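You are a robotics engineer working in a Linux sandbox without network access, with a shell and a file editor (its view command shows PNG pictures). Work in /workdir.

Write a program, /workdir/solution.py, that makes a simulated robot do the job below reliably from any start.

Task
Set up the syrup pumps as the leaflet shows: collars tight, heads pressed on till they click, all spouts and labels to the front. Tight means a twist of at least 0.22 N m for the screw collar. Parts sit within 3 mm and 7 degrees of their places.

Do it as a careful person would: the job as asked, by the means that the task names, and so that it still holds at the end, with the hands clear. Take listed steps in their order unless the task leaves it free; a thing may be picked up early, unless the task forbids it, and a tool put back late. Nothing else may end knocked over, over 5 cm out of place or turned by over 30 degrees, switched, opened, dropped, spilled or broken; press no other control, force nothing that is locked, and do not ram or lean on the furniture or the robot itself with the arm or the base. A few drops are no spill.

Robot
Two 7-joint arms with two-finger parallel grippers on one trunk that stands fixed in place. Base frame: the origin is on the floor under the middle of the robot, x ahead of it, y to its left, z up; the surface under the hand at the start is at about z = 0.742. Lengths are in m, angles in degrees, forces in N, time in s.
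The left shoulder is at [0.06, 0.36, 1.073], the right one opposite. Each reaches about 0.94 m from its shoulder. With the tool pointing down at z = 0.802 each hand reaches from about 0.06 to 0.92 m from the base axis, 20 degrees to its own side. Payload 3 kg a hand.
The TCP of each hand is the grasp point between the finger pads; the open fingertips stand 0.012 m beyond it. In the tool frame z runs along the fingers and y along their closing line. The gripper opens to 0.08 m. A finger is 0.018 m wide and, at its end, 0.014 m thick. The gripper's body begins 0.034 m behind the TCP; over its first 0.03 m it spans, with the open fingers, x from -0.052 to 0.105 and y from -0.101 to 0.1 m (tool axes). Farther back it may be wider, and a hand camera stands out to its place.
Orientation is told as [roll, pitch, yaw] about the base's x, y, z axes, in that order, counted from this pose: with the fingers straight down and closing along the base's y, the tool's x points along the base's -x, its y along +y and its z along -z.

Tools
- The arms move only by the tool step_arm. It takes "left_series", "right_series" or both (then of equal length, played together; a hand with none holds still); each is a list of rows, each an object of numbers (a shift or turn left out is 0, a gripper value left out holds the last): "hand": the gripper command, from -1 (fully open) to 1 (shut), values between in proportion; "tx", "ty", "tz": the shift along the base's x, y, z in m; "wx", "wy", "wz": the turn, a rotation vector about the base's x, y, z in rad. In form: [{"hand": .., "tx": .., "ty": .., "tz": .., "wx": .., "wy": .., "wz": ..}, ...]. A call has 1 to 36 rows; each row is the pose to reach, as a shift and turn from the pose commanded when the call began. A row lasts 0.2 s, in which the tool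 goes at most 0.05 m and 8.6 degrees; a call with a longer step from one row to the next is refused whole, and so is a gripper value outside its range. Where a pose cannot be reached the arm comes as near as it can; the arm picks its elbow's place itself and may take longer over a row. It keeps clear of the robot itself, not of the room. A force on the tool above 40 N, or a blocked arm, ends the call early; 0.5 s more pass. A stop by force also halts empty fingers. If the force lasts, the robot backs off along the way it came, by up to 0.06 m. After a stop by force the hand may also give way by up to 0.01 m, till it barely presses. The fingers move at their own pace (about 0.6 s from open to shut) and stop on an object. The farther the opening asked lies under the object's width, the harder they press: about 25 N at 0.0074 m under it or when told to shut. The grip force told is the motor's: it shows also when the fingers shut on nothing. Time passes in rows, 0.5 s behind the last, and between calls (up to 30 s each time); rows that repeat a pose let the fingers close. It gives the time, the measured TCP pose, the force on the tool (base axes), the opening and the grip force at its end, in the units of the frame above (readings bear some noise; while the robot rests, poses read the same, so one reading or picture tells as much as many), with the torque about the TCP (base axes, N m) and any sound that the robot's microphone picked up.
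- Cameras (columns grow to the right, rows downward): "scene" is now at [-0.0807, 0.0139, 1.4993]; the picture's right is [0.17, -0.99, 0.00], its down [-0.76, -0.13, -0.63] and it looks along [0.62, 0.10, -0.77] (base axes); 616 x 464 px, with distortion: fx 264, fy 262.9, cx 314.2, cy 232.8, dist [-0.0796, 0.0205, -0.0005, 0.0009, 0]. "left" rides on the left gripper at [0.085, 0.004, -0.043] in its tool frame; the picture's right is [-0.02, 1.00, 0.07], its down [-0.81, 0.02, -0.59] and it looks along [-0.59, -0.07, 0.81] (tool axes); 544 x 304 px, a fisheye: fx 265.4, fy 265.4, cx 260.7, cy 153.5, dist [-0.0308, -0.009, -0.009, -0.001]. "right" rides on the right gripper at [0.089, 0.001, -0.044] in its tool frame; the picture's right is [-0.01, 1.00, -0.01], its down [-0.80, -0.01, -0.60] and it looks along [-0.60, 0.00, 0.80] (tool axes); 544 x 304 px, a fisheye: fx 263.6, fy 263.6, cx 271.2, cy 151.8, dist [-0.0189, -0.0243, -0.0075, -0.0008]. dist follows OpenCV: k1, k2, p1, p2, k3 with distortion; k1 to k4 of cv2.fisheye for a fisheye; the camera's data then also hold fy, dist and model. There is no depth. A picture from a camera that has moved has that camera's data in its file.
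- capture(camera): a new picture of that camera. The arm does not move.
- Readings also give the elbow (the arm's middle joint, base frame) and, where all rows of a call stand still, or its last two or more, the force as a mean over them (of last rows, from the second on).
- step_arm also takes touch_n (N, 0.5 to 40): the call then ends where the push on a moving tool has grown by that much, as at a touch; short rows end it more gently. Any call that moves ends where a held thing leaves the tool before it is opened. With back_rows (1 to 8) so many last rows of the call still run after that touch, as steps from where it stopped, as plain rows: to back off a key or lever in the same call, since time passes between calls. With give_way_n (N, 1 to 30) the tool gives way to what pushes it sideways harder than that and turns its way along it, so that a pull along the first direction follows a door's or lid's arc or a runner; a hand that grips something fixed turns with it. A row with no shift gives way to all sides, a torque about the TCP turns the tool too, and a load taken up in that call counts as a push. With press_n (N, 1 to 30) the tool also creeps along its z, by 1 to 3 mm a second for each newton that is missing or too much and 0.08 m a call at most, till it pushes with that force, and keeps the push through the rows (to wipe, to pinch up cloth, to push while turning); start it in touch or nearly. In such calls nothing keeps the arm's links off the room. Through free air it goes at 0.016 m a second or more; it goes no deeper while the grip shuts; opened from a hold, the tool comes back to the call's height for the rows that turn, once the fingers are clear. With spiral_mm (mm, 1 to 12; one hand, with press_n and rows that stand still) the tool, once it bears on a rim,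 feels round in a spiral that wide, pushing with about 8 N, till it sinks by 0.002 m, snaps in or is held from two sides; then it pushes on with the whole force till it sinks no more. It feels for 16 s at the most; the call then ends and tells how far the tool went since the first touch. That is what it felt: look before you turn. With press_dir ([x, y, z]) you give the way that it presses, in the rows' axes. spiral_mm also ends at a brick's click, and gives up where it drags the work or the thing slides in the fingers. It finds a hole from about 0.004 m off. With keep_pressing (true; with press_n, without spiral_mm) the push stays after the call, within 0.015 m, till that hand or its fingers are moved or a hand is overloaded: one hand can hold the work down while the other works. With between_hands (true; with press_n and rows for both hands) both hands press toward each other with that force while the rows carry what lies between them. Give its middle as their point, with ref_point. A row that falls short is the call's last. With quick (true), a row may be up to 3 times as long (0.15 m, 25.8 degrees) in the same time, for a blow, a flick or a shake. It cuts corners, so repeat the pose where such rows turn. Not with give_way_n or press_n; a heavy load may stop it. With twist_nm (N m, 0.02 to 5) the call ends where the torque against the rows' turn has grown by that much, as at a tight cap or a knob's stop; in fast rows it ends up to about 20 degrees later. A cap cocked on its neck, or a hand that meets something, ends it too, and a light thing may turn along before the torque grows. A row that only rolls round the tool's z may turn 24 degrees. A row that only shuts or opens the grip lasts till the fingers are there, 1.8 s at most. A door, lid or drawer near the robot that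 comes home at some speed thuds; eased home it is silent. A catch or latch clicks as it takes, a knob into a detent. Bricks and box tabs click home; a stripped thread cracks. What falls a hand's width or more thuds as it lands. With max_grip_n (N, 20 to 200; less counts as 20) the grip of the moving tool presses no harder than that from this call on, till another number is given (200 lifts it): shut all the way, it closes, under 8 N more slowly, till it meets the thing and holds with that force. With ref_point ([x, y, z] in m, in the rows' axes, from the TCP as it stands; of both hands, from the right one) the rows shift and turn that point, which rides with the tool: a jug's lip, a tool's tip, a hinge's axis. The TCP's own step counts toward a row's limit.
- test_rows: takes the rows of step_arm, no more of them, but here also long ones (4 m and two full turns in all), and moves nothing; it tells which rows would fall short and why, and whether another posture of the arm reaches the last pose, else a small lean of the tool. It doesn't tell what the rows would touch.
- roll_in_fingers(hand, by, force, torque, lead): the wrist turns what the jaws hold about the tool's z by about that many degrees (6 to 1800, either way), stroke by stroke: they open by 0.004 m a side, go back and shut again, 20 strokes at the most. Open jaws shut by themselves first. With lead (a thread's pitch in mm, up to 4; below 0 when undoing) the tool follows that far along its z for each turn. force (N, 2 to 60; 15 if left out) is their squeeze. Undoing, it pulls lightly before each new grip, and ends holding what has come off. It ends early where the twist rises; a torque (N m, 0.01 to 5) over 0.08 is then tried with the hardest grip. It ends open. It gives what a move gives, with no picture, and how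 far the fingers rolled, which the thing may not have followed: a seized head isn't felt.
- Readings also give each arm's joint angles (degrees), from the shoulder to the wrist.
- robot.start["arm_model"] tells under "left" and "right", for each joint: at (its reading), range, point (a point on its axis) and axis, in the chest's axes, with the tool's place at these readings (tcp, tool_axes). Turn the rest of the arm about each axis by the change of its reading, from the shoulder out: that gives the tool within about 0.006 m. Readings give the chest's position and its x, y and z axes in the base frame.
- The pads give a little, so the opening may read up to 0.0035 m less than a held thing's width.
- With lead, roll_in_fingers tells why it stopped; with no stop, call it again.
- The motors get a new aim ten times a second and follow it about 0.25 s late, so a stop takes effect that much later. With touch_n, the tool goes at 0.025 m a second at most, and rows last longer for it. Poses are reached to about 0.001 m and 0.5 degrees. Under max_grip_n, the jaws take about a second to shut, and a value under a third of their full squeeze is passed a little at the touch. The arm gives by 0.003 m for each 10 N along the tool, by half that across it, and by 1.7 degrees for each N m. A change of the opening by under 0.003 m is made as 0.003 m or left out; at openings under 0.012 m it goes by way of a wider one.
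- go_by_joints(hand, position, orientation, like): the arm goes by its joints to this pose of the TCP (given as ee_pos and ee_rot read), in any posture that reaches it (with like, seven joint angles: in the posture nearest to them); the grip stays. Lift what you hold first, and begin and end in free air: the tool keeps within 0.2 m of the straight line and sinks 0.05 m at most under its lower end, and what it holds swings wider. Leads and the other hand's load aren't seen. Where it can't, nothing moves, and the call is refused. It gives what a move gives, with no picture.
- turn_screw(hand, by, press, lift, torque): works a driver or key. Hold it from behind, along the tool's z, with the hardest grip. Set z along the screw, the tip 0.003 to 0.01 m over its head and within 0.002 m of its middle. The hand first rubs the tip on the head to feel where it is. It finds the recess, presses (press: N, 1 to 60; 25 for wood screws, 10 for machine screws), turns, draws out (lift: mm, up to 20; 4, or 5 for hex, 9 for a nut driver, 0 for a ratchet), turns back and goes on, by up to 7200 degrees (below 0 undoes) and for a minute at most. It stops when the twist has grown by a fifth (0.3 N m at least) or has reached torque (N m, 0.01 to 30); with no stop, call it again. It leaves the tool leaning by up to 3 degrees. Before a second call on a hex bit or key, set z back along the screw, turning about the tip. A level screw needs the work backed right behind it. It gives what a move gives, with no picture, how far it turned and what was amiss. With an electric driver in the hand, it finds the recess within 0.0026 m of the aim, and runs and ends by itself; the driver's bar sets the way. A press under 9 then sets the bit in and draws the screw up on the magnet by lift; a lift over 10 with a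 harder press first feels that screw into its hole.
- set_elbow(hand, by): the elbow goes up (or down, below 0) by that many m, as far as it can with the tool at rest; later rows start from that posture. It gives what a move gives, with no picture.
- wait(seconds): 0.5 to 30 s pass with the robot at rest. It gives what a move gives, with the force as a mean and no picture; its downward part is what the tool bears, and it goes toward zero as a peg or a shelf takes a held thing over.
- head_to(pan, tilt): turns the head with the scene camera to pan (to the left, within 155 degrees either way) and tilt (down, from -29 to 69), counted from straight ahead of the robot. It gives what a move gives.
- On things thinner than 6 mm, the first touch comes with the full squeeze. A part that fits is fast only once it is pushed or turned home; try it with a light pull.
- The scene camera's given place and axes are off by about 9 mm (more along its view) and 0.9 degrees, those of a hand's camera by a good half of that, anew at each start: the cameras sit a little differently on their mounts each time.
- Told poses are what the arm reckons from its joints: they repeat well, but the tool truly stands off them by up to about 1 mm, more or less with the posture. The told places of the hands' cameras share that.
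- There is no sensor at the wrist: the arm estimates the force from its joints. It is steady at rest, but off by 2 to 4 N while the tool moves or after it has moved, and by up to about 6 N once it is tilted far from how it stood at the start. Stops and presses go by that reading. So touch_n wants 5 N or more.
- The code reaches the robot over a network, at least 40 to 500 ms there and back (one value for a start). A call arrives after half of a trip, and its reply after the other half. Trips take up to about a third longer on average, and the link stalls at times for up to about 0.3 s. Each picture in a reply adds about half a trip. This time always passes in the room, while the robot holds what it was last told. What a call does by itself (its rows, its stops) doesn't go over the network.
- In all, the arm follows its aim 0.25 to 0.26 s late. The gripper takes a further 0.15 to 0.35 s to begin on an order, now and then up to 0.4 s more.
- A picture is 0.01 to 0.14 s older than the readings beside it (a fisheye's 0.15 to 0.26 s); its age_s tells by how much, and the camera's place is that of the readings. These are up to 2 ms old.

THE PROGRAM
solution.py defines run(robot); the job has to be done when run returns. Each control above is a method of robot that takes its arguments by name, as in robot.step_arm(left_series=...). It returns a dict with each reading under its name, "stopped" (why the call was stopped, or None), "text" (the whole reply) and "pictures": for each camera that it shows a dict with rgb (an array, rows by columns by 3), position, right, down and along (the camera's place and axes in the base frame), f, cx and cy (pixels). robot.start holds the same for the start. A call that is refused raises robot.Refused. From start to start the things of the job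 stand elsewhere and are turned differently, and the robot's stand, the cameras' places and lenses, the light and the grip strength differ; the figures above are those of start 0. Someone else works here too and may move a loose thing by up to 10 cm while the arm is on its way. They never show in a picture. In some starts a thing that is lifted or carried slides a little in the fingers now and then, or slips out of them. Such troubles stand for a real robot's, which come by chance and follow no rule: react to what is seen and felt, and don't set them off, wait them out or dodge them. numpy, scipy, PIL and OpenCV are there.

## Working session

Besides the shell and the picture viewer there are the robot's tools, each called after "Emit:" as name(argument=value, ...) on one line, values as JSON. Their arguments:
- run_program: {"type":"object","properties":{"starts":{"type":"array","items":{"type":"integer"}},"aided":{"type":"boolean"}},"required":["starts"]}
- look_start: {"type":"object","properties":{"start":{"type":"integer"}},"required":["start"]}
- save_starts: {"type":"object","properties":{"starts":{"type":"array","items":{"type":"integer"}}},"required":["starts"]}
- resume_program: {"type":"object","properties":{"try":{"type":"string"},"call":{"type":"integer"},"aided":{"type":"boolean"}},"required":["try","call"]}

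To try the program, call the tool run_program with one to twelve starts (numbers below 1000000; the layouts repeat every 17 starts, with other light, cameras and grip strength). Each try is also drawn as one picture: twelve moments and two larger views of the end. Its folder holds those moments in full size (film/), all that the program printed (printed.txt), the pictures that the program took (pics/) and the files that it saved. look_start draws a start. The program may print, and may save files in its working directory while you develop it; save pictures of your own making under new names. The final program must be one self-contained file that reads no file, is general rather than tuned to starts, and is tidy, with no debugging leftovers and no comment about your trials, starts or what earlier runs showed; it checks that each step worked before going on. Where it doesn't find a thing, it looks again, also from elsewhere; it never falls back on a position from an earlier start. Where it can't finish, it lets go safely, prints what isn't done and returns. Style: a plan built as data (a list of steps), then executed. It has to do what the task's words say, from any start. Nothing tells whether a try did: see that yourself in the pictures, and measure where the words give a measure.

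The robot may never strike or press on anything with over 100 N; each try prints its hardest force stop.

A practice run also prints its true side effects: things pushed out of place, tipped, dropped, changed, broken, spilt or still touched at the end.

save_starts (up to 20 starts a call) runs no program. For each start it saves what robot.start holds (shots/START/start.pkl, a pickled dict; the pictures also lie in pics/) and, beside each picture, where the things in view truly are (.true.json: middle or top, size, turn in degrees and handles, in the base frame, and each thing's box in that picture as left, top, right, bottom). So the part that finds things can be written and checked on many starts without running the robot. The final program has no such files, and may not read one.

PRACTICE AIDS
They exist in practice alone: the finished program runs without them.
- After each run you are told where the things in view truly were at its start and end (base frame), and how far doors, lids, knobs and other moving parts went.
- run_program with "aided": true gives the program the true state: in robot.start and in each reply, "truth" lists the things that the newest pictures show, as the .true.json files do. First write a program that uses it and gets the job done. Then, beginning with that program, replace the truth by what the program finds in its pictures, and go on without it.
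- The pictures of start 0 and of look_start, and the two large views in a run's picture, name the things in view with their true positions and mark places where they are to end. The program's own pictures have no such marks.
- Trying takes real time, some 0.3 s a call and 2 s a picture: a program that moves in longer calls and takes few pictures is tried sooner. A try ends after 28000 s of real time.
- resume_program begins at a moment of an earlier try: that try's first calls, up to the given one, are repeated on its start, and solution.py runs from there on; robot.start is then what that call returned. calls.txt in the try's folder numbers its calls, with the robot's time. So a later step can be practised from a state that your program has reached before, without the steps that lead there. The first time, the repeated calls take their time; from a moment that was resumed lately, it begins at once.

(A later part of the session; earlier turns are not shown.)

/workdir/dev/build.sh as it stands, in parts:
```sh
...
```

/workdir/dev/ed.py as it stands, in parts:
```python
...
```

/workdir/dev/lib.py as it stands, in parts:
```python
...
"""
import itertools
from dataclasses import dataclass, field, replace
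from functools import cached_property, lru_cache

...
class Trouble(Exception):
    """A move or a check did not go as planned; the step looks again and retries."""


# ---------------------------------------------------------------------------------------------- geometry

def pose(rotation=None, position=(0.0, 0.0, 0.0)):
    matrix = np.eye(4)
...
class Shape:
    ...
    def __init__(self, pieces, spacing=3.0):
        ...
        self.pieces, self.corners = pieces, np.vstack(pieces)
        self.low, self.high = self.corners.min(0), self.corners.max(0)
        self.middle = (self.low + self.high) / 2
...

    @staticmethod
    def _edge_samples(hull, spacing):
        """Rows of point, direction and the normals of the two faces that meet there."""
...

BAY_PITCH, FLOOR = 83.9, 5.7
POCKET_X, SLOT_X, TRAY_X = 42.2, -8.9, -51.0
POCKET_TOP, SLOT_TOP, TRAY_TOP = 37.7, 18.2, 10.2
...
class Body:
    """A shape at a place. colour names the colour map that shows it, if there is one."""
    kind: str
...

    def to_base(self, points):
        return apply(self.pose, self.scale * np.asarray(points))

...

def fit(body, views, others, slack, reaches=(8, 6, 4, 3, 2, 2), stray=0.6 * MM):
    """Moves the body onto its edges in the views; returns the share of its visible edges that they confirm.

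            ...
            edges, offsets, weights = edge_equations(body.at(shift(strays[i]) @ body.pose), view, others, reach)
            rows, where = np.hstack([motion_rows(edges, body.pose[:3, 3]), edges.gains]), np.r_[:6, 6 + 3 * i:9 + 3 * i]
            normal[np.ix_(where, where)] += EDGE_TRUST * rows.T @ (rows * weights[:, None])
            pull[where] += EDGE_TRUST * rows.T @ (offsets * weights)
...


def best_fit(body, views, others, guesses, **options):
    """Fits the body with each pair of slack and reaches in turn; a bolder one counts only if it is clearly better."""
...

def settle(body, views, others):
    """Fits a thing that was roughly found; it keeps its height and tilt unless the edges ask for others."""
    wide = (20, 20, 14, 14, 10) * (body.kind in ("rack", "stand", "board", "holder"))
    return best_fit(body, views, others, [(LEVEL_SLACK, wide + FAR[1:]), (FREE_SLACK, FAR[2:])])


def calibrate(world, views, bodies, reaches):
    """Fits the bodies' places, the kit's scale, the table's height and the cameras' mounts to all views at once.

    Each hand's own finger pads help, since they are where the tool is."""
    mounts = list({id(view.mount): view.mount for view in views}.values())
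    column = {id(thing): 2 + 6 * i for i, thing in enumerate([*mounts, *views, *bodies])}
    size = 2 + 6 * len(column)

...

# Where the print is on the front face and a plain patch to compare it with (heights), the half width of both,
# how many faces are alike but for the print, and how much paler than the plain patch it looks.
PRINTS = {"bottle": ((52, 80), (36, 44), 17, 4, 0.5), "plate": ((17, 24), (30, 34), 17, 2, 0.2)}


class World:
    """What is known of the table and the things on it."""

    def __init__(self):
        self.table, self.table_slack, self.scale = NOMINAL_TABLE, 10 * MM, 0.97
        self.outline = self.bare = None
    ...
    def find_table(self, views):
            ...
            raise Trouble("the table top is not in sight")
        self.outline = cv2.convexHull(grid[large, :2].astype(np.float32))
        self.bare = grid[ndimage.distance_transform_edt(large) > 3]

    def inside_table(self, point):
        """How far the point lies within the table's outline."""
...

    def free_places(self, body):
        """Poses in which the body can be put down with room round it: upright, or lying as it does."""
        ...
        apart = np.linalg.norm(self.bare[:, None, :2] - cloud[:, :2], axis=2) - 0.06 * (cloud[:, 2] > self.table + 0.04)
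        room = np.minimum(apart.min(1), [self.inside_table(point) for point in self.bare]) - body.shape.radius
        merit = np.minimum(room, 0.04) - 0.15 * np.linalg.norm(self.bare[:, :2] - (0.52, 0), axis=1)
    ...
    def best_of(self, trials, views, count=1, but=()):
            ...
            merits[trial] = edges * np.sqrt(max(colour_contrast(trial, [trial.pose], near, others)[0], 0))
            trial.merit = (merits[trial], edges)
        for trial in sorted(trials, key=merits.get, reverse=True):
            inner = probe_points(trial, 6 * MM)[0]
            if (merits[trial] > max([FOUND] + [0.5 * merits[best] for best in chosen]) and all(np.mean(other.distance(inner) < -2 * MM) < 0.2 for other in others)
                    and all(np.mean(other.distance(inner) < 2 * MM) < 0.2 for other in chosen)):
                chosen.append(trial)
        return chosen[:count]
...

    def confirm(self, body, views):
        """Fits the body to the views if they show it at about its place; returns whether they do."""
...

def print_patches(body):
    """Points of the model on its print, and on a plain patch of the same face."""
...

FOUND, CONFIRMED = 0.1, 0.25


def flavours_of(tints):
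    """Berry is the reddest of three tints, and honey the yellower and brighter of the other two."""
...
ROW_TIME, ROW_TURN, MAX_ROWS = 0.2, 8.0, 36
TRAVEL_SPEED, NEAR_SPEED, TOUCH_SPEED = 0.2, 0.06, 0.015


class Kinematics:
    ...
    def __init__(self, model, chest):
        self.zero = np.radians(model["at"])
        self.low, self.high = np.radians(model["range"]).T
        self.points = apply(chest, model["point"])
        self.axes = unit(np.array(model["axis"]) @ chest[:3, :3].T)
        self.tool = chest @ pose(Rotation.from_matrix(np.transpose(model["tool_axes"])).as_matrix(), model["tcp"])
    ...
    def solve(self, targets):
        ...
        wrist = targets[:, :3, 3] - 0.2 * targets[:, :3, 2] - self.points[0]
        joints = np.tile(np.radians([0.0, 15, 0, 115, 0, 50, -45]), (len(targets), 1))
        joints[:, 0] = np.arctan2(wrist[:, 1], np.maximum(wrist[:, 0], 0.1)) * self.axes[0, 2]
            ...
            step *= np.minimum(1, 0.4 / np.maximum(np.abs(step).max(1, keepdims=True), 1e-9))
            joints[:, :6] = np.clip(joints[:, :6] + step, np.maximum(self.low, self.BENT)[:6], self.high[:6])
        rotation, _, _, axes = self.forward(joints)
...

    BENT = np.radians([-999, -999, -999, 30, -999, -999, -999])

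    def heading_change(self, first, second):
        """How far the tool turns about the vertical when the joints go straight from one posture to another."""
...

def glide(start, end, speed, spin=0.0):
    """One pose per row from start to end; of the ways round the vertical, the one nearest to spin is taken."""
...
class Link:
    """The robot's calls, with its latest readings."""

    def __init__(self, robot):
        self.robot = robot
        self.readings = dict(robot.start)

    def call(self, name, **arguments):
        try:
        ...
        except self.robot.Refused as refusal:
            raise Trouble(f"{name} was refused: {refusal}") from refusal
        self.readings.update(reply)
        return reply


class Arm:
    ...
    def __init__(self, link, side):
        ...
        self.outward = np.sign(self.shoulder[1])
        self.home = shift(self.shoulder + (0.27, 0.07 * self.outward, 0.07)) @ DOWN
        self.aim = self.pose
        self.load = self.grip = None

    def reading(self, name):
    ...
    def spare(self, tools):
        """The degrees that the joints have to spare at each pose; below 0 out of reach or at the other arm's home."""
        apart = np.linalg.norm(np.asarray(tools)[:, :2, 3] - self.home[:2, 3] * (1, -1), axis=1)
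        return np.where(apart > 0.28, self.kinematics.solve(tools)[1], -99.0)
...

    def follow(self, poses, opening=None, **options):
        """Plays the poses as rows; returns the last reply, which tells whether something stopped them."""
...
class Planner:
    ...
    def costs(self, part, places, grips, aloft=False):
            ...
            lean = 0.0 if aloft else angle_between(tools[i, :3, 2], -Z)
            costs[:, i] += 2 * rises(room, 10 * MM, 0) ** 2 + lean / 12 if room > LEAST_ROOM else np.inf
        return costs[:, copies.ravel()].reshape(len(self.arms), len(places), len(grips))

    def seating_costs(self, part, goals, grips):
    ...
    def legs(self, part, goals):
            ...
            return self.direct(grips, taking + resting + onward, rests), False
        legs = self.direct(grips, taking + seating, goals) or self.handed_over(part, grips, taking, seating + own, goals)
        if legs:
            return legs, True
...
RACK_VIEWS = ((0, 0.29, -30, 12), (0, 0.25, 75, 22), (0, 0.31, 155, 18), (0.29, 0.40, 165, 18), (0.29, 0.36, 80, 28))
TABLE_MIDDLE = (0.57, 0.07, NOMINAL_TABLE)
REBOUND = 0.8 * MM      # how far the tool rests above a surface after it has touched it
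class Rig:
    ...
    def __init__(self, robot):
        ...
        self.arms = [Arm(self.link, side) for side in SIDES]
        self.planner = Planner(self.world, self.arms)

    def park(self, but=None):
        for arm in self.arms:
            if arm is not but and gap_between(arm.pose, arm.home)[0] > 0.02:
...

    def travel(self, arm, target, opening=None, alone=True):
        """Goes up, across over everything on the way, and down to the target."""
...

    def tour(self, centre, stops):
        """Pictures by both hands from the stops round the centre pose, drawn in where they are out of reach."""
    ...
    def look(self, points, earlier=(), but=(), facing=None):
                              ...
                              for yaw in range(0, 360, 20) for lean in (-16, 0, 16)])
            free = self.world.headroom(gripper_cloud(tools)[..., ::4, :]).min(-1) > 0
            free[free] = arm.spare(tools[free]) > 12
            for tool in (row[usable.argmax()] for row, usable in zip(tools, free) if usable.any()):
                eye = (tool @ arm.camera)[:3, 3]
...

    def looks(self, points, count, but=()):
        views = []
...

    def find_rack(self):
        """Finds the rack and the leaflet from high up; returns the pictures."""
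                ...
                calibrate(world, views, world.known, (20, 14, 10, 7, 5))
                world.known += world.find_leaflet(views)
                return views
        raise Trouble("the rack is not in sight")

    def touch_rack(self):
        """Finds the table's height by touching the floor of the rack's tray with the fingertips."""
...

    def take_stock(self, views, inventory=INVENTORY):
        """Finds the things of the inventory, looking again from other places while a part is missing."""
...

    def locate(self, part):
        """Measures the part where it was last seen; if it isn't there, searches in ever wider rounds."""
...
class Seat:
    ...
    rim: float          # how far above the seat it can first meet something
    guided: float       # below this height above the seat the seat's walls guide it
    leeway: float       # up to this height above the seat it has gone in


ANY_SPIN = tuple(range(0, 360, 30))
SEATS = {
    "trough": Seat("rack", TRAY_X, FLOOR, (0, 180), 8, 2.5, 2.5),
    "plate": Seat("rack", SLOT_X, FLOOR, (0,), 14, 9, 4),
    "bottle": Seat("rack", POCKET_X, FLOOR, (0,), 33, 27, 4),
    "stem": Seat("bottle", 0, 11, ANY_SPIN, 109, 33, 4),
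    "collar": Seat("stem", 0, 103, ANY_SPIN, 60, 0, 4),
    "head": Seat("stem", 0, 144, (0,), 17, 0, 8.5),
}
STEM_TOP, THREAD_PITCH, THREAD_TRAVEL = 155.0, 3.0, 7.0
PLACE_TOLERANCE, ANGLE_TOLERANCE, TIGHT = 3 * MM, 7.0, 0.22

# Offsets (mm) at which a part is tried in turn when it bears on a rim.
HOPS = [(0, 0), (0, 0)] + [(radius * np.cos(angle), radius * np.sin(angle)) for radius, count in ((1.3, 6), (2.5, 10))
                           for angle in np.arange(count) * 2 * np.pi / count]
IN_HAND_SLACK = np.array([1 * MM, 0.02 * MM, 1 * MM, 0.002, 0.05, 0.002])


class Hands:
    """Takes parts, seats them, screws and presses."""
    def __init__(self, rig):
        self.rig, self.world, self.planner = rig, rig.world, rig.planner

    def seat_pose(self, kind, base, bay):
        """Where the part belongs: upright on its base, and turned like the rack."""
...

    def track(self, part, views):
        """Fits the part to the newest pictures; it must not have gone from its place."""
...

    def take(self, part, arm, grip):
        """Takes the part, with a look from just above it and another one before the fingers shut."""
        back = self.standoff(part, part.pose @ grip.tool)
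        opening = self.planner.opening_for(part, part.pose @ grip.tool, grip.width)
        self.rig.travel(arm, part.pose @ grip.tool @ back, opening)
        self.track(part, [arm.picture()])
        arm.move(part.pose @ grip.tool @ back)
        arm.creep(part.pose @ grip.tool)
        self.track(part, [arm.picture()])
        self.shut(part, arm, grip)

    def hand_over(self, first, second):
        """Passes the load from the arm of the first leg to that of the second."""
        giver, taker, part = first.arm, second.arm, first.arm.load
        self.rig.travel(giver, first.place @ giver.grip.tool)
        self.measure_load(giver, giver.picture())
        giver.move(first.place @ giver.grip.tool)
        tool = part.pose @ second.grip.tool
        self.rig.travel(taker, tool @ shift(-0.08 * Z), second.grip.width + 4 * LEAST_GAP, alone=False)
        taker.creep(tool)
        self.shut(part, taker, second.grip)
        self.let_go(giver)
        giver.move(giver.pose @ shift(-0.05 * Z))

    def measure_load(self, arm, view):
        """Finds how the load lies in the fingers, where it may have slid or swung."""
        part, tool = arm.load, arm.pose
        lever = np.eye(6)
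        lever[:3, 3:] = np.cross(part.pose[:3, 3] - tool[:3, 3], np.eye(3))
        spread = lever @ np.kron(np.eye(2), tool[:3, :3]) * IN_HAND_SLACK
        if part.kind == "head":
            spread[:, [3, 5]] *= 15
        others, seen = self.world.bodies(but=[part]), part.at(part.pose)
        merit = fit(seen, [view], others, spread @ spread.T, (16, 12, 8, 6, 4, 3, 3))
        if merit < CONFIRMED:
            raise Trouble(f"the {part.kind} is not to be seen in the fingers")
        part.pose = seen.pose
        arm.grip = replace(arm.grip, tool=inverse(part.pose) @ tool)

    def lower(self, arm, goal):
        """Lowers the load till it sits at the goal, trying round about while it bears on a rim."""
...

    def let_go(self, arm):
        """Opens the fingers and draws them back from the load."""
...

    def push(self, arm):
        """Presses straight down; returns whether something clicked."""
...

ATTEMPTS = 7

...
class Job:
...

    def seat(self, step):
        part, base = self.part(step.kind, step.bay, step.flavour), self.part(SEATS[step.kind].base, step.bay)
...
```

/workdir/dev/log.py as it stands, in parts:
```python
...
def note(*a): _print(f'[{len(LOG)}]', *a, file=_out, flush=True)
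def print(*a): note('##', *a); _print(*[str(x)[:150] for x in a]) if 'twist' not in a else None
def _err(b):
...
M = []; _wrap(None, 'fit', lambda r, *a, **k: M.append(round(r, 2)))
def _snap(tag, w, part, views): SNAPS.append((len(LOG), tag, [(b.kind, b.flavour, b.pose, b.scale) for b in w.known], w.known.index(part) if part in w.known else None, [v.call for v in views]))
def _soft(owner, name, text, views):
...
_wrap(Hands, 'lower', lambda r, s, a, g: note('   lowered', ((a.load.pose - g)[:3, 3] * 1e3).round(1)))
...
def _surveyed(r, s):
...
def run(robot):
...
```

View /workdir/tmp/a.png

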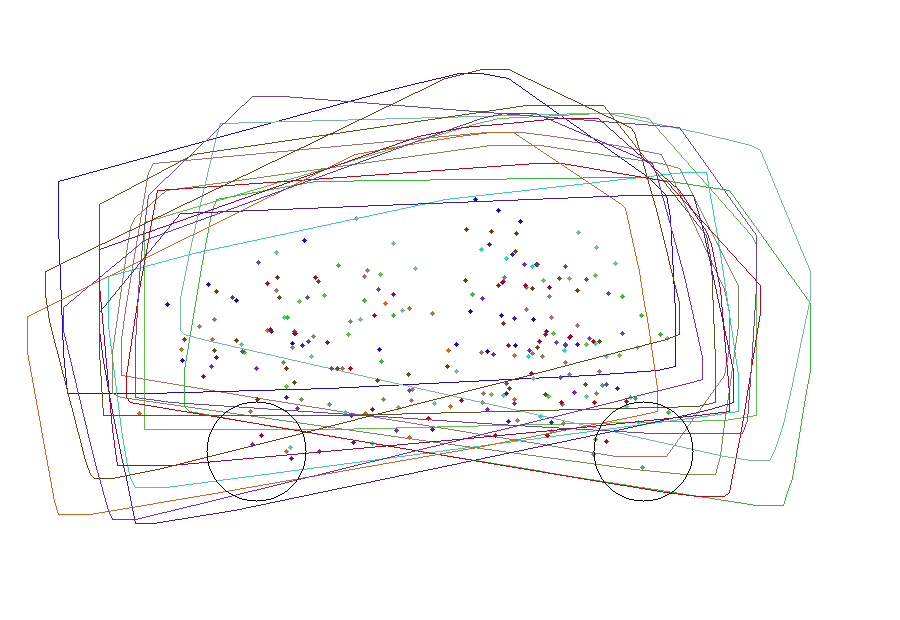

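```bash
cd /workdir/dev && python3 - <<'E'
from ed import *
# ---- models
sub('10','BAY_PITCH, FLOOR = 83.9, 5.7','BAY_PITCH, FLOOR = 84.3, 5.7')
sub('10','42.2, -8.9, -51.0','42.2, -8.6, -51.0')
between('10','    """A shape at a place.','    def to_base','''    """A shape at a place."""
    kind: str
    shape: Shape
    pose: np.ndarray
    scale: float = 1.0
    colour: str = None      # the colour map that shows it
    flavour: str = None
    steady: bool = True     # whether nothing is known to have moved it since it was measured
    fast: bool = False      # whether it is screwed, clamped or clicked in place

''')
# ---- fit
between('30','def best_fit','def calibrate','''def settle(body, views, others):
    """As fit, for a thing at rest that was roughly found: it keeps its height and tilt unless the edges object."""
    wide = (20, 20, 14, 14) * (body.kind in ("rack", "stand", "board", "holder"))
    level = fit(body, views, others, LEVEL_SLACK, wide + FAR[1:])
    tipped = body.at(body.pose)
    free = fit(tipped, views, others, FREE_SLACK, FAR[2:])
    if free > level + 0.08:
        body.pose = tipped.pose
        return free
    return level


''')
sub('30','slack, reaches=(8, 6, 4, 3, 2, 2), stray','slack, reaches, stray')
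sub('30','''            rows, where = np.hstack([motion_rows(edges, body.pose[:3, 3]), edges.gains]), np.r_[:6, 6 + 3 * i:9 + 3 * i]
''','''            rows = np.hstack([motion_rows(edges, body.pose[:3, 3]), edges.gains])
            where = np.r_[:6, 6 + 3 * i:9 + 3 * i]
''')
# ---- world
between('40','# Where the print is','class World','''# Where the print is on the front face and a plain patch to compare it with (heights), the half width of both,
# how much paler than the plain patch the print looks, and the turns that change nothing but the print's place.
PRINTS = {"bottle": ((52, 80), (36, 44), 17, 0.5, [turn(Z, angle) for angle in (0, 90, 180, 270)]),
          "plate": ((21.5, 27.5), (31.5, 34.5), 17, 0.2, [pose(), turn(Z, 180), turn(X, 180), turn(Y, 180)])}

# The merits from which a thing counts as found in a search, and as confirmed by close views.
FOUND, CONFIRMED = 0.1, 0.22


''')
sub('40','FOUND, CONFIRMED = 0.1, 0.25\n\n\n','')
sub('40','cv2.convexHull(grid[large, :2].astype(np.float32))','ConvexHull(grid[large, :2]).equations')
between('40','    def inside_table','    def free_places','''    def inside_table(self, points, front=True):
        """How far each point lies within the table's edges, with or without the edge that faces the robot."""
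        edges = self.outline[front | (self.outline[:, 0] > -0.7)]
        return -(points[..., :2] @ edges[:, :2].T + edges[:, 2]).max(-1)

    def off_the_walls(self, tools):
        """At which of the poses the hand and the wrist keep away from whatever stands round the table."""
        points = np.stack([tools[..., :3, 3] - back * tools[..., :3, 2] for back in (0, 0.25)])
        return self.inside_table(points, front=False).min(0) > 0.05

''')
sub('40','[self.inside_table(point) for point in self.bare]','self.inside_table(self.bare)')
sub('40','            trial.merit = (merits[trial], edges)\n','')
sub('40','''            if (merits[trial] > max([FOUND] + [0.5 * merits[best] for best in chosen]) and all(np.mean(other.distance(inner) < -2 * MM) < 0.2 for other in others)
''','''            if (merits[trial] > max([FOUND] + [0.5 * merits[best] for best in chosen])
                    and all(np.mean(other.distance(inner) < -2 * MM) < 0.2 for other in others)
''')
between('40','    def confirm','def print_patches','''    def confirm(self, body, views, least=CONFIRMED):
        """Whether the views show the body where it is thought to be; if so, they refine its pose a little."""
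        others, still, moved = self.bodies(but=[body]), body.at(body.pose), body.at(body.pose)
        merit = fit(still, views, others, STILL_SLACK, NEAR)
        if merit < least or table_shows_through(still, views, others):
            return False
        if (settle(moved, views, others) > merit + 0.15
                and still.distance(moved.to_base(body.shape.corners)).max() > 7 * MM):
            return False
        body.pose = still.pose
        return True

    def remeasure(self, body, views):
        """Fits a body that may have moved by a little; returns whether the views show it."""
        others, seen = self.bodies(but=[body]), body.at(body.pose)
        body.steady = settle(seen, views, others) > CONFIRMED and not table_shows_through(seen, views, others)
        if body.steady:
            body.pose = seen.pose
        return body.steady


def table_shows_through(body, views, others):
    """Whether the views show bare table where the body should be."""
    points = probe_points(body, 6 * MM, 400)[0]
    bare = np.concatenate([view.sample(view.colours["table"], view.project(points)[0])[view.unhidden(points, others)]
                           for view in views])
    return bare.sum() > 0.015 * max(len(bare), 200)


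def faces_of(body):
    """The body turned in each way that changes nothing but the place of its print."""
    middle = shift(body.scale * body.shape.middle)
    return [body.at(body.pose @ middle @ turned @ inverse(middle)) for turned in PRINTS[body.kind][4]]


def print_score(body, views, others):
    """How surely the print is where the model has it (0 to 1); unseen, it is less likely to be upside down."""
    points, weight = body.to_base(print_patches(body)), 0.2
    total = weight * (0.5 if body.pose[2, 2] > -0.5 else 0.3)
    for view in views:
        sight = view.eye - points[0].mean(0)
        seen = view.unhidden(points.reshape(-1, 3), others, 0.5 * MM).reshape(2, -1)
        clarity = (-unit(sight) @ body.pose[:3, 0] - 0.35) / np.linalg.norm(sight)
        if clarity > 0 and seen.mean(1).min() > 0.5:
            logs = colour_logs(view.sample(view.image, view.project(points)[0])) - view.mount.table_tint
            vivid = np.average(np.linalg.norm(logs[..., :2] - 0.1, axis=-1), 1, seen)
            total += clarity * rises(1 - vivid[0] / vivid[1], 0, PRINTS[body.kind][3])
            weight += clarity
    return total / weight


''')
# ---- arm
sub('50','''    BENT = np.radians([-999, -999, -999, 30, -999, -999, -999])

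''','')
sub('50','''        self.low, self.high = np.radians(model["range"]).T
''','''        self.low, self.high = np.radians(model["range"]).T
        self.low[3] = max(self.low[3], np.radians(LEAST_ELBOW_BEND))
''')
sub('50','np.maximum(self.low, self.BENT)[:6]','self.low[:6]'); sub('50','np.maximum(self.low, self.BENT)','self.low')
sub('50','TOUCH_SPEED = 0.2, 0.06, 0.015\n','TOUCH_SPEED = 0.2, 0.06, 0.015\nLEAST_ELBOW_BEND, WRIST_MIDDLE = 30.0, -45.0\n')
sub('50','115, 0, 50, -45]','115, 0, 50, WRIST_MIDDLE]')
between('50','    def heading_change','def glide','''    def sweep(self, first, second, count=24):
        """The tool's poses while the joints go straight from one posture to another."""
        return np.array([pose(*both) for both in zip(*self.forward(np.linspace(first, second, count))[:2])])

    def heading_change(self, first, second):
        """How far the tool turns about the vertical in that sweep."""
        rotations = Rotation.from_matrix(self.sweep(first, second)[:, :3, :3])
        return np.degrees((rotations[1:] * rotations[:-1].inv()).as_rotvec()[:, 2].sum())


''')
sub('50','with its latest readings."""','with its latest readings and a count of the clicks that it has heard."""')
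sub('50','''        self.readings = dict(robot.start)
''','''        self.readings = dict(robot.start)
        self.clicks = 0
''')
sub('50','''        self.readings.update(reply)
''','''        self.readings.update(reply)
        self.clicks += any(sound in str(reply.get("heard")) for sound in ("snap", "click"))
''')
sub('50','raise Trouble(f"{name} was refused','raise Refusal(f"{name} was refused')
sub('00','''the step looks again and retries."""
''','''the step looks again and retries."""


class Refusal(Trouble):
    """The robot refused a call, and nothing moved."""
''')
sub('50','''        self.home = shift(self.shoulder + (0.27, 0.07 * self.outward, 0.07)) @ DOWN
        self.aim = self.pose
        self.load = self.grip = None
''','''        self.home = self.parking_place(0.0)
        self.aim = self.pose
        self.load = self.grip = self.partner = None

    def parking_place(self, aside):
        """A pose close to the shoulder, this far toward the arm's own side."""
        return shift(self.shoulder + (np.sqrt(0.27 ** 2 - aside ** 2), aside * self.outward, 0.07)) @ DOWN
''')
sub('50','self.home[:2, 3] * (1, -1)','self.partner.home[:2, 3]')
between('50','    def follow',None,'''    def command(self, name, **arguments):
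        """Makes a call that moves this arm. The load goes along, and has to be there afterwards."""
        reply = self.link.call(name, **arguments)
        self.aim = self.pose
        if self.load is not None:
            self.load.pose = self.pose @ inverse(self.grip.tool)
            if "left the tool" in (reply["stopped"] or "") or self.opening < 0.6 * self.grip.width - 2.5 * MM:
                kind, self.load = self.load.kind, None
                raise Trouble(f"the {kind} has slipped out of the fingers")
        return reply

    def follow(self, poses, opening=None, **options):
        """Plays the poses as rows; returns the last reply, which tells whether something stopped them."""
        hand = {} if opening is None else {"hand": float(np.clip(1 - 2 * opening / FULL_OPENING, -1, 1))}
        for first in range(0, len(poses), MAX_ROWS):
            chunk = poses[first:first + MAX_ROWS]
            rows = [dict(zip(("tx", "ty", "tz", "wx", "wy", "wz"), twist_between(self.aim, p).tolist()), **hand)
                    for p in chunk]
            reply = self.command("step_arm", **{f"{self.side}_series": rows}, **options)
            distance, angle = gap_between(self.pose, chunk[-1])
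            if reply["stopped"] or distance > 0.01:
                break
            if distance < 2 * MM and angle < 1.5 and "press_n" not in options:
                self.aim = nudged(chunk[-1], 0.35 * twist_between(chunk[-1], self.pose))
        return reply

    def check_arrival(self, target, reply):
        distance, angle = gap_between(self.pose, target)
        if distance > 6 * MM or angle > 4:
            raise Trouble(f"the {self.side} arm did not arrive: {reply['stopped'] or 'it fell short'}")

    def move(self, target, speed=NEAR_SPEED, **options):
        """Moves straight to the target."""
        distance, angle = gap_between(self.pose, target)
        if distance > 0.2 * MM or angle > 0.3:
            self.check_arrival(target, self.follow([*self.route(target, speed), target], **options))

    def hop(self, target, posture):
        """Goes to the target by the joints, which keeps the elbow in its place, or else straight."""
        angles = Rotation.from_matrix((target @ DOWN)[:3, :3]).as_euler("xyz", degrees=True)
        try:
            self.check_arrival(target, self.command("go_by_joints", hand=self.side, position=target[:3, 3].tolist(),
                                                    orientation=angles.tolist(), like=np.degrees(posture).tolist()))
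        except Refusal:
            self.move(target, TRAVEL_SPEED)

    def creep(self, target):
        """Moves among the things, and stops at an unforeseen touch."""
        self.move(target, touch_n=9)

    def feel(self, target, force=5.5):
        """Moves toward the target till the tool or its load touches something; returns whether it did."""
        return bool(self.follow(self.route(target, TOUCH_SPEED), touch_n=force)["stopped"])

    def press_down(self, force, rows=10, **options):
        self.follow([self.aim] * rows, press_n=force, press_dir=[0, 0, -1], **options)

    def set_opening(self, opening):
        self.follow([self.aim] * 2, opening)

    def mean_torque(self, count):
        """The torque on the tool about the vertical, as the mean of several readings."""
        return np.mean([self.link.call("wait", seconds=0.5)[f"{self.side}_ft_torque"][2] for _ in range(count)])
''')
sub('55','''            costs[:, i] += 2 * rises(room, 10 * MM, 0) ** 2 + lean / 12 if room > LEAST_ROOM else np.inf
''','''            costs[:, i] += 2 * rises(room, 10 * MM, 0) ** 2 + lean / 12 if room > LEAST_ROOM else np.inf
        costs += 4 * ~self.world.off_the_walls(tools)
''')
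sub('55','''        legs = self.direct(grips, taking + seating, goals) or self.handed_over(part, grips, taking, seating + own, goals)
''','''        legs = (self.direct(grips, taking + seating, goals)
                or self.handed_over(part, grips, taking, seating + own, goals))
''')
# ---- rig
sub('60','''        self.planner = Planner(self.world, self.arms)
''','''        self.planner = Planner(self.world, self.arms)
        for arm, partner in zip(self.arms, reversed(self.arms)):
            arm.partner = partner
''')
sub('60','TABLE_MIDDLE = (0.57','LONGEST_HOP = 0.45\nTABLE_MIDDLE = (0.57')
between('60','    def travel','    def tour','''    def leeway(self, arm, tools):
        """How far the gripper and its load are above everything else at each of the poses."""
        points = gripper_cloud(tools)
        if arm.load is not None:
            load = [arm.load.at(tool @ inverse(arm.grip.tool)).to_base(arm.load.shape.cloud[::5]) for tool in tools]
            points = np.concatenate([points, load], axis=1)
        return self.world.headroom(points, but=[arm.load]).min(1)

    def skyway(self, arm, target):
        """Poses from above the tool to above the target that pass over everything, as level as the reach allows."""
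        way = np.array([arm.pose, *arm.route(target, TRAVEL_SPEED)])
        straight, needed = way[:, 2, 3].copy(), way[:, 2, 3] - self.leeway(arm, way)
        apart = np.abs(np.arange(len(way)) - np.arange(len(way))[:, None])
        for slope in (0, 0.01, 0.025):
            way[:, 2, 3] = np.maximum(straight, (needed - slope * apart).max(1))
            if arm.kinematics.solve(way[[0, -1]])[1].min() > 0:
                break
        return way

    def travel(self, arm, target, opening=None, alone=True):
        """Goes up, across in as few hops as stay above everything, and down to the target."""
        if alone:
            self.park(but=arm)
        way, here = self.skyway(arm, target), 0
        postures, spare = arm.kinematics.solve(way)
        arm.move(way[0])
        while here < len(way) - 1:
            here = next((i for i in range(len(way) - 1, here + 1, -1)
                         if spare[i] > 0 and gap_between(arm.pose, way[i])[0] < LONGEST_HOP
                         and self.leeway(arm, arm.kinematics.sweep(arm.joints, postures[i])).min() > -0.01), here + 1)
            arm.hop(way[here], postures[here])
        if opening is not None and abs(opening - arm.opening) > 2 * MM:
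            arm.set_opening(opening)
        among_things = max(-self.leeway(arm, [target])[0], 0)
        if arm.pose[2, 3] > target[2, 3] + among_things + 0.02:
            arm.move(shift(among_things * Z) @ target, TRAVEL_SPEED / 2)
        if arm.pose[2, 3] > target[2, 3] + 2 * MM:
            arm.creep(target)

''')
sub('60','''.min(-1) > 0
            free[free] =''','''.min(-1) > 0
            free &= self.world.off_the_walls(tools)
            free[free] =''')
sub('60','''                world.known += world.find_leaflet(views)
                return views
''','''                world.known += world.find_leaflet(views)
                for arm in self.arms:
                    arm.home = arm.parking_place(np.clip(0.5 - abs(world.known[0].middle - arm.shoulder)[1], 0, 0.2))
                return views
''')
between('60','    def locate',None,'''    def search_for(self, part, views, radius):
        """Looks for a lost part within the radius of its last place."""
        world = self.world
        spot = np.array([*part.middle[:2], world.table])
        if radius < 0.2:
            views = views + self.looks(spot + lathe((radius, 0.02), (radius / 2, 0.02), sides=8), 4, but=[part])
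        else:
            views = self.tour(world.bodies("rack")[0].pose @ shift((0.1 - radius / 4) * X), RACK_VIEWS + OVERVIEWS)
        region = np.clip([spot[:2] - radius, spot[:2] + radius], *WORK_AREA)
        trials = world.stock_places(part.kind, views, [part]) + world.candidates(part.kind, views, 12, region, [part])
        for found in world.best_of(trials, views, but=[part]):
            part.pose = found.pose

    def locate(self, part):
        """Measures the part where it was last seen, or else searches in ever wider rounds; returns close views."""
        world = self.world
        for radius in (0.13, 0.3, 0.8, None):
            views = self.looks(world.open_points(part), 2, but=[part])
            if part.steady and world.confirm(part, views):
                return views
            views = self.looks(world.open_points(part), 2, but=[part], earlier=views)
            if world.remeasure(part, views):
                return views
            if radius and not part.fast:
                self.search_for(part, views, radius)
        raise Trouble(f"the {part.kind} is not to be found")

    def find_print(self, part, views):
        """Turns the model's front to the part's label or lettering, looking at face after face till that is clear."""
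        faces, others = faces_of(part), self.world.bodies(but=[part])
        unvisited = [face for face in faces if face.pose[2, 0] < 0.5]
        while True:
            scores = {face: print_score(face, views, others) for face in faces}
            best, second = sorted(faces, key=lambda face: -scores[face])[:2]
            if scores[best] > scores[second] + 0.3 or not unvisited:
                part.pose = best.pose
                return
            face = max(unvisited, key=scores.get)
            unvisited.remove(face)
            views = views + [self.look(face.to_base(print_patches(part)[0]), (), [part], -face.pose[:3, 0])]
''')
between('60','    def looks','    def find_rack','''    def looks(self, points, count, but=(), earlier=()):
        """The earlier views and so many more."""
        views = list(earlier)
        for _ in range(count):
            views.append(self.look(points, views, but))
        return views

''')
# ---- handling
between('70','    guided: float','class Hands','''    leeway: float       # up to this height above the seat it has gone in


ANY_SPIN = tuple(range(0, 360, 30))
SEATS = {
    "trough": Seat("rack", TRAY_X, FLOOR, (0, 180), 8, 2.7),
    "plate": Seat("rack", SLOT_X, FLOOR, (0,), 14, 4),
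    "bottle": Seat("rack", POCKET_X, FLOOR, (0,), 33, 4),
    "stem": Seat("bottle", 0, 11, ANY_SPIN, 109, 4),
    "collar": Seat("stem", 0, 103, ANY_SPIN, 60, 3),
    "head": Seat("stem", 0, 144, (0,), 17, 8.5),
}
STEM_TOP, THREAD_PITCH, THREAD_TRAVEL = 155.0, 3.0, 7.0
PLACE_TOLERANCE, ANGLE_TOLERANCE, TIGHT = 3 * MM, 7.0, 0.22
SPIRAL_FORCE, CLICK_FORCE = 8, 30

# The offsets (mm) from which a part feels for its seat, one after the other.
OFFSETS = ((0, 0, 0), (0, 0, 0), (0, 3, 0), (0, -3, 0), (3, 0, 0), (-3, 0, 0))
IN_HAND_SLACK = np.array([1 * MM, 0.02 * MM, 1 * MM, 0.002, 0.05, 0.002])


''')
between('70','    def track','    @staticmethod\n    def shut','')
between('70','    def take','    def let_go','''    def take(self, part, arm, grip):
        """Takes the part, after a look from just above it that it is still there."""
        back = self.standoff(part, part.pose @ grip.tool)
        opening = self.planner.opening_for(part, part.pose @ grip.tool, grip.width)
        self.rig.travel(arm, part.pose @ grip.tool @ back, opening)
        if not self.world.confirm(part, [arm.picture()], least=CONFIRMED / 2):
            raise Trouble(f"the {part.kind} is no longer where it was")
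        self.origin = part.pose
        arm.creep(part.pose @ grip.tool)
        self.shut(part, arm, grip)

    def hand_over(self, first, second):
        """Passes the load from the arm of the first leg to that of the second."""
        giver, taker, part = first.arm, second.arm, first.arm.load
        self.rig.travel(giver, first.place @ giver.grip.tool)
        self.measure_load(giver, giver.picture())
        giver.move(first.place @ giver.grip.tool)
        tool = part.pose @ second.grip.tool
        self.rig.travel(taker, tool @ shift(-0.08 * Z), second.grip.width + 4 * LEAST_GAP, alone=False)
        taker.creep(tool)
        self.shut(part, taker, second.grip)
        self.let_go(giver)
        giver.move(giver.pose @ shift(-0.05 * Z))

    def measure_load(self, arm, view):
        """Finds how the load lies in the fingers, where it may have slid or swung."""
        part, tool, others = arm.load, arm.pose, self.world.bodies(but=[arm.load])
        lever = np.eye(6)
        lever[:3, 3:] = np.cross(part.pose[:3, 3] - tool[:3, 3], np.eye(3))
        spread = lever @ np.kron(np.eye(2), tool[:3, :3]) * IN_HAND_SLACK
        if part.kind == "head":
            spread[:, [3, 5]] *= 15
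        merits = {}
        for angle, reaches in [(0, NEAR)] + [(angle, FAR) for angle in (0, -15, 15, -35, 35)]:
            seen = part.at(tool @ turn(Y, angle) @ inverse(tool) @ part.pose)
            merit = fit(seen, [view], others, spread @ spread.T, reaches, stray=0.1 * MM)
            merits[seen] = merit - 0.03 * (reaches is FAR) - abs(angle) / 300
        seen = max(merits, key=merits.get)
        if merits[seen] < CONFIRMED or table_shows_through(seen, [view], others):
            raise Trouble(f"the {part.kind} is not to be seen in the fingers")
        part.pose = seen.pose
        arm.grip = replace(arm.grip, tool=inverse(part.pose) @ tool)

    def lower(self, arm, goal):
        """Lowers the load till it sits at the goal, feeling round in a spiral where it bears on a rim."""
        part, seat = arm.load, SEATS[arm.load.kind]
        deep_enough = goal[2, 3] + seat.leeway * MM * part.scale + arm.grip.drop / 1.5
        height = seat.rim * MM * part.scale + 12 * MM
        self.rig.travel(arm, shift(height * Z) @ goal @ arm.grip.tool)
        for offset in OFFSETS:
            self.measure_load(arm, arm.picture())
            seated = shift(np.multiply(offset, MM)) @ goal @ arm.grip.tool
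            if clearance(shift(arm.grip.drop * Z) @ seated, arm.grip.width, self.world.cloud(but=[part])) < -2 * MM:
                raise Trouble(f"the {part.kind} has slid too far in the fingers")
            arm.creep(shift(height * Z) @ seated)
            if arm.feel(shift((arm.grip.drop or -2 * MM) * Z) @ seated) and part.pose[2, 3] > deep_enough:
                arm.press_down(SPIRAL_FORCE, rows=3, spiral_mm=4)
            if part.pose[2, 3] < deep_enough:
                return
            arm.move(shift(6 * MM * Z) @ arm.pose)
            height = part.pose[2, 3] - goal[2, 3]
        raise Trouble(f"the {part.kind} does not go into its seat")

''')
between('70','    def push',None,'''    def put_down(self, arm):
        """Puts the load back where it was taken or on a free place, or else on whatever is under it."""
        part, arm.grip = arm.load, replace(arm.grip, drop=0.0)
        places = [self.origin, *self.world.free_places(part)]
        costs = self.planner.costs(part, places, [arm.grip])[self.rig.arms.index(arm), :, 0]
        costs[0] -= 2
        with suppress(Trouble):
            if np.isfinite(costs.min()):
                self.lower(arm, places[costs.argmin()])
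                self.let_go(arm)
            else:
                self.rig.travel(arm, shift((places[1] - part.pose)[:3, 3] * (1, 1, 0)) @ arm.pose)
        if arm.load is not None:
            arm.feel(shift((self.world.table - arm.pose[2, 3]) * Z) @ arm.pose)
            self.let_go(arm)

    def bring(self, part, goal):
        """Brings the part to its seat, or to where it can be taken in a better grip. A head is pressed on at once."""
        legs, seated = self.planner.legs(part, [goal @ turn(Z, spin) for spin in SEATS[part.kind].spins])
        self.take(part, legs[0].arm, legs[0].grip)
        if len(legs) > 1:
            self.hand_over(*legs)
        arm, clicks = legs[-1].arm, self.rig.link.clicks
        if not seated:
            arm.grip = replace(arm.grip, drop=0.0)
        self.lower(arm, legs[-1].place)
        if seated and part.kind == "head":
            arm.press_down(CLICK_FORCE)
            part.fast = self.rig.link.clicks > clicks
        self.let_go(arm)
        part.steady = seated and part.kind != "head"
        if part.kind != "head" or part.fast:
            part.pose = pose(legs[-1].place[:3, :3], (*part.pose[:2, 3], legs[-1].place[2, 3]))

    @staticmethod
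    def upright_tool(arm, point):
        """The pose straight down at the point that leaves the wrist in the middle of its range."""
        tools = [shift(point) @ turn(Z, yaw) @ DOWN for yaw in range(0, 360, 15)]
        return tools[np.argmin(np.abs(np.degrees(arm.kinematics.solve(tools)[0][:, 6]) - WRIST_MIDDLE))]

    def stand_over(self, point, opening):
        """Brings the TCP of the handier arm to the point, straight from above; returns that arm."""
        arm = max(self.rig.arms, key=lambda arm: arm.spare([self.upright_tool(arm, point)])[0])
        self.rig.travel(arm, self.upright_tool(arm, point), opening)
        return arm

    @staticmethod
    def run_down(arm, point):
        """Rolls the collar between the fingers till the twist rises."""
        for _ in range(10):
            arm.move(pose(arm.pose[:3, :3], point + THREAD_PITCH * MM / 2 * Z))
            reply = arm.command("roll_in_fingers", hand=arm.side, by=180, force=15, torque=0.4, lead=THREAD_PITCH)
            if reply["stopped"]:
                return
        raise Trouble("the collar's thread does not take")

    @staticmethod
    def wind_up(arm):
        """Grips the collar and turns it on bit by bit; returns whether the twist, read at rest, is safely tight."""
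        start, opening, slack, twists = arm.aim, arm.opening, arm.mean_torque(12), []
        arm.set_opening(0)
        for angle in range(9, 46, 4):
            arm.follow([start @ turn(Z, part) for part in range(angle - 3 if twists else 1, angle + 1)])
            twists.append(arm.mean_torque(8) - slack)
            tight = twists[-1] > TIGHT + 0.14 or sum(twists[-3:]) > 3 * (TIGHT + 0.08)
            if tight:
                break
        arm.set_opening(opening)
        return tight

    def tighten(self, collar, stem):
        """Runs the collar down its thread and winds it tight, with the palm just above the stem."""
        point = stem.to_base(STEM_TOP * MM * Z) - (PALM - 2) * MM * Z
        point[:2] = (point + collar.middle)[:2] / 2
        opening = 2 * collar.shape.high[0] * collar.scale + 12 * MM
        arm = self.stand_over(point + THREAD_PITCH * MM / 2 * Z, opening)
        self.run_down(arm, point)
        collar.fast = stem.fast = True
        height = self.seat_pose("collar", stem, 0)[2, 3] - THREAD_TRAVEL * MM * collar.scale
        collar.pose = shift((*point[:2], height))
        arm.set_opening(opening)
        arm.move(self.upright_tool(arm, point))
        if not self.wind_up(arm):
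            raise Trouble("the collar does not come tight")

    def press(self, head):
        """Presses on the head with the shut fingertips; returns the height at which its top then stands."""
        top = head.to_base(head.shape.high * Z) + FINGERTIP * MM * Z
        arm, clicks = self.stand_over(top + 12 * MM * Z, opening=0), self.rig.link.clicks
        tool = arm.aim
        if not arm.feel(shift(-22 * MM * Z) @ tool):
            raise Trouble("the head was not felt")
        arm.press_down(CLICK_FORCE)
        head.fast = self.rig.link.clicks > clicks
        arm.move(tool)
        arm.feel(shift(-25 * MM * Z) @ tool)
        height = arm.pose[2, 3] - FINGERTIP * MM - REBOUND
        arm.move(tool)
        return height
''')
sub('70','''rig, rig.world, rig.planner
''','''rig, rig.world, rig.planner
        self.origin = None      # where the latest part was taken
''')
sub('00','import itertools\n','import itertools\nfrom contextlib import suppress\n')
# ---- plan
sub('80','ATTEMPTS = 7','ATTEMPTS = 10')
between('80','    def seat(self',None,'''    def goal(self, step):
        """Where the step's part belongs, after a fresh look at its base if that may have moved."""
        base = self.part(SEATS[step.kind].base, step.bay)
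        if not base.steady:
            self.rig.locate(base)
        return self.hands.seat_pose(step.kind, base, step.bay)

    def seat(self, step):
        part = self.part(step.kind, step.bay, step.flavour)
        goal, views = self.goal(step), self.rig.locate(part)
        if part.kind in PRINTS:
            self.rig.find_print(part, views)
        if self.hands.sits(part, goal):
            return True
        if part.fast:
            raise Trouble(f"the {part.kind} is fast, but not in its place")
        self.hands.bring(part, goal)
        return False

    def tighten(self, step):
        bottle, stem, collar = (self.part(kind, step.bay) for kind in ("bottle", "stem", "collar"))
        self.hands.tighten(collar, stem)
        stem.steady = False
        views = self.rig.locate(stem)
        for part in (bottle, collar):
            self.world.remeasure(part, views)
        return True

    def press(self, step):
        head = self.part("head", step.bay)
        if not head.fast:
            self.rig.locate(head)
            home = head.at(self.goal(step)).to_base(head.shape.high * Z)[2]
            head.fast = self.hands.press(head) < home + 2.5 * MM or head.fast
            head.steady = False
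        return head.fast

    def recover(self, step):
        """Frees the hands, and trusts no place that the step may have changed."""
        for kind in (step.kind, SEATS[step.kind].base):
            if (kind, step.bay) in self.chosen:
                self.chosen[kind, step.bay].steady = False
        self.free_hands()

    def free_hands(self):
        for arm in self.rig.arms:
            with suppress(Trouble):
                if arm.load is not None:
                    self.hands.put_down(arm)
                else:
                    arm.set_opening(min(arm.opening + 8 * MM, FULL_OPENING))

    def carry_out(self, step):
        """Whether the step got done."""
        for _ in range(ATTEMPTS):
            try:
                if getattr(self, step.action)(step):
                    return True
            except Trouble as trouble:
                print(f"{step}: {trouble}")
                self.recover(step)
        return False

    def execute(self, plan):
        """Does the steps in their order and returns those that are not done."""
        for index, step in enumerate(plan):
            if not self.carry_out(step):
                return plan[index:]
        return []


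def run(robot):
    rig = Rig(robot)
    rig.survey()
    left = Job(rig).execute(make_plan(rig.read_order()))
    rig.park()
    print("Not done: " + "; ".join(map(str, left)) if left else "All steps are done.")
''')
# ---- logger
between('dev/log.py','def _snap','RIGS = []','''def _snap(tag, w, part, views): SNAPS.append((len(LOG), tag, [(b.kind, b.flavour, b.pose, b.scale, b.steady, b.fast) for b in w.known], w.known.index(part) if part in w.known else None, [v.call for v in views], {k: w.known.index(b) for j in JOBS for k, b in j.chosen.items()}, len(STEPS) - 1))
def _soft(owner, name, text, views):
    old = getattr(owner, name)
    def new(s, *a, **k):
        part = a[0].load if isinstance(a[0], Arm) else a[0]; p0 = part.pose; _snap(name, getattr(s, 'world', s), part, views(*a)); M.clear(); r = None
        try:
            r = old(s, *a, **k); return r
        finally: note('  ', name, r if r is not None else '', text(part), 'moved %.1f %.1f' % (gap_between(p0, part.pose)[0] * 1e3, gap_between(p0, part.pose)[1]), _err(part))
    setattr(owner, name, new)
_m = lambda p: ' '.join(map(str, M[:3])) + (f' max {max(M)}' if len(M) > 3 else '')
_wrap(None, 'print_score', lambda r, *a: M.append(round(r, 2))); _wrap(None, 'table_shows_through', lambda r, *a: r and note('   table shows through'))
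_soft(World, 'confirm', _m, lambda b, v: v); _soft(World, 'remeasure', _m, lambda b, v: v); _soft(Hands, 'measure_load', _m, lambda a, v: [v]); _soft(Rig, 'find_print', lambda p: ' '.join(map(str, M[-4:])), lambda b, v: v)
_soft(Rig, 'search_for', lambda p: '', lambda b, v, r: v); _wrap(Rig, 'search_for', lambda r, s, p, *a: note('   ->', p.middle.round(3)))
_wrap(Planner, 'legs', lambda r, s, p, *a, **k: note('   legs', [(l.arm.side, round(l.grip.width * 1e3), l.grip.cost, 'lean', round(angle_between((l.place @ l.grip.tool)[:3, 2], -Z)), l.place[:3, 3].round(3).tolist()) for l in r[0]], r[1], 'from', p.middle.round(3)))
JOBS = []; STEPS = []; _wrap(Job, '__init__', lambda r, s, rig: JOBS.append(s))
def _step(s, step): STEPS.append(step); _snap('step', s.world, None, []); note('STEP', step, 't', round(s.rig.link.readings['t']), 'cpu', round(time.process_time()))
_wrap(Job, 'carry_out', before=_step); _wrap(Job, 'recover', lambda r, s, step: (_snap('recovered', s.world, None, []), note('   recovered')))
_wrap(Hands, 'lower', lambda r, s, a, g: note('   lowered', ((a.load.pose - g)[:3, 3] * 1e3).round(1)))
_wrap(Arm, 'mean_torque', lambda r, a, n: note('   torque', round(r, 2), a.opening))
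_call = Link.call
def _refusable(s, name, **k):
    try: return _call(s, name, **k)
    except Refusal as e: REFUSED.append(len(LOG)); note('   REFUSED', k.get('hand'), np.round(k.get('position', 0), 2), str(e)[:90]); raise
Link.call = _refusable; REFUSED = []
''')
sub('dev/log.py'," if 'twist' not in a else None","")
sub('dev/tools.py','W.known=[Body(k,shape_of(k),p,sc,COLOURS[k],f) for k,f,p,sc in x[2]]','W.known=[Body(k,shape_of(k),p,sc,COLOURS[k],f,*r) for k,f,p,sc,*r in x[2]]')
sub('dev/tools.py','W.table,W.scale,W.outline=s.w;','W.table,W.scale,W.outline,W.bare=(*s.w,None)[:4];')
sub('dev/log.py','r.world.outline)','r.world.outline, r.world.bare), \'homes\': [a.home for a in r.arms], \'refused\': REFUSED')
E
./build.sh dev/log.py && python3 -m pyflakes lib.py 2>&1 | head
```

```text
python3.13: No module named pyflakes
```

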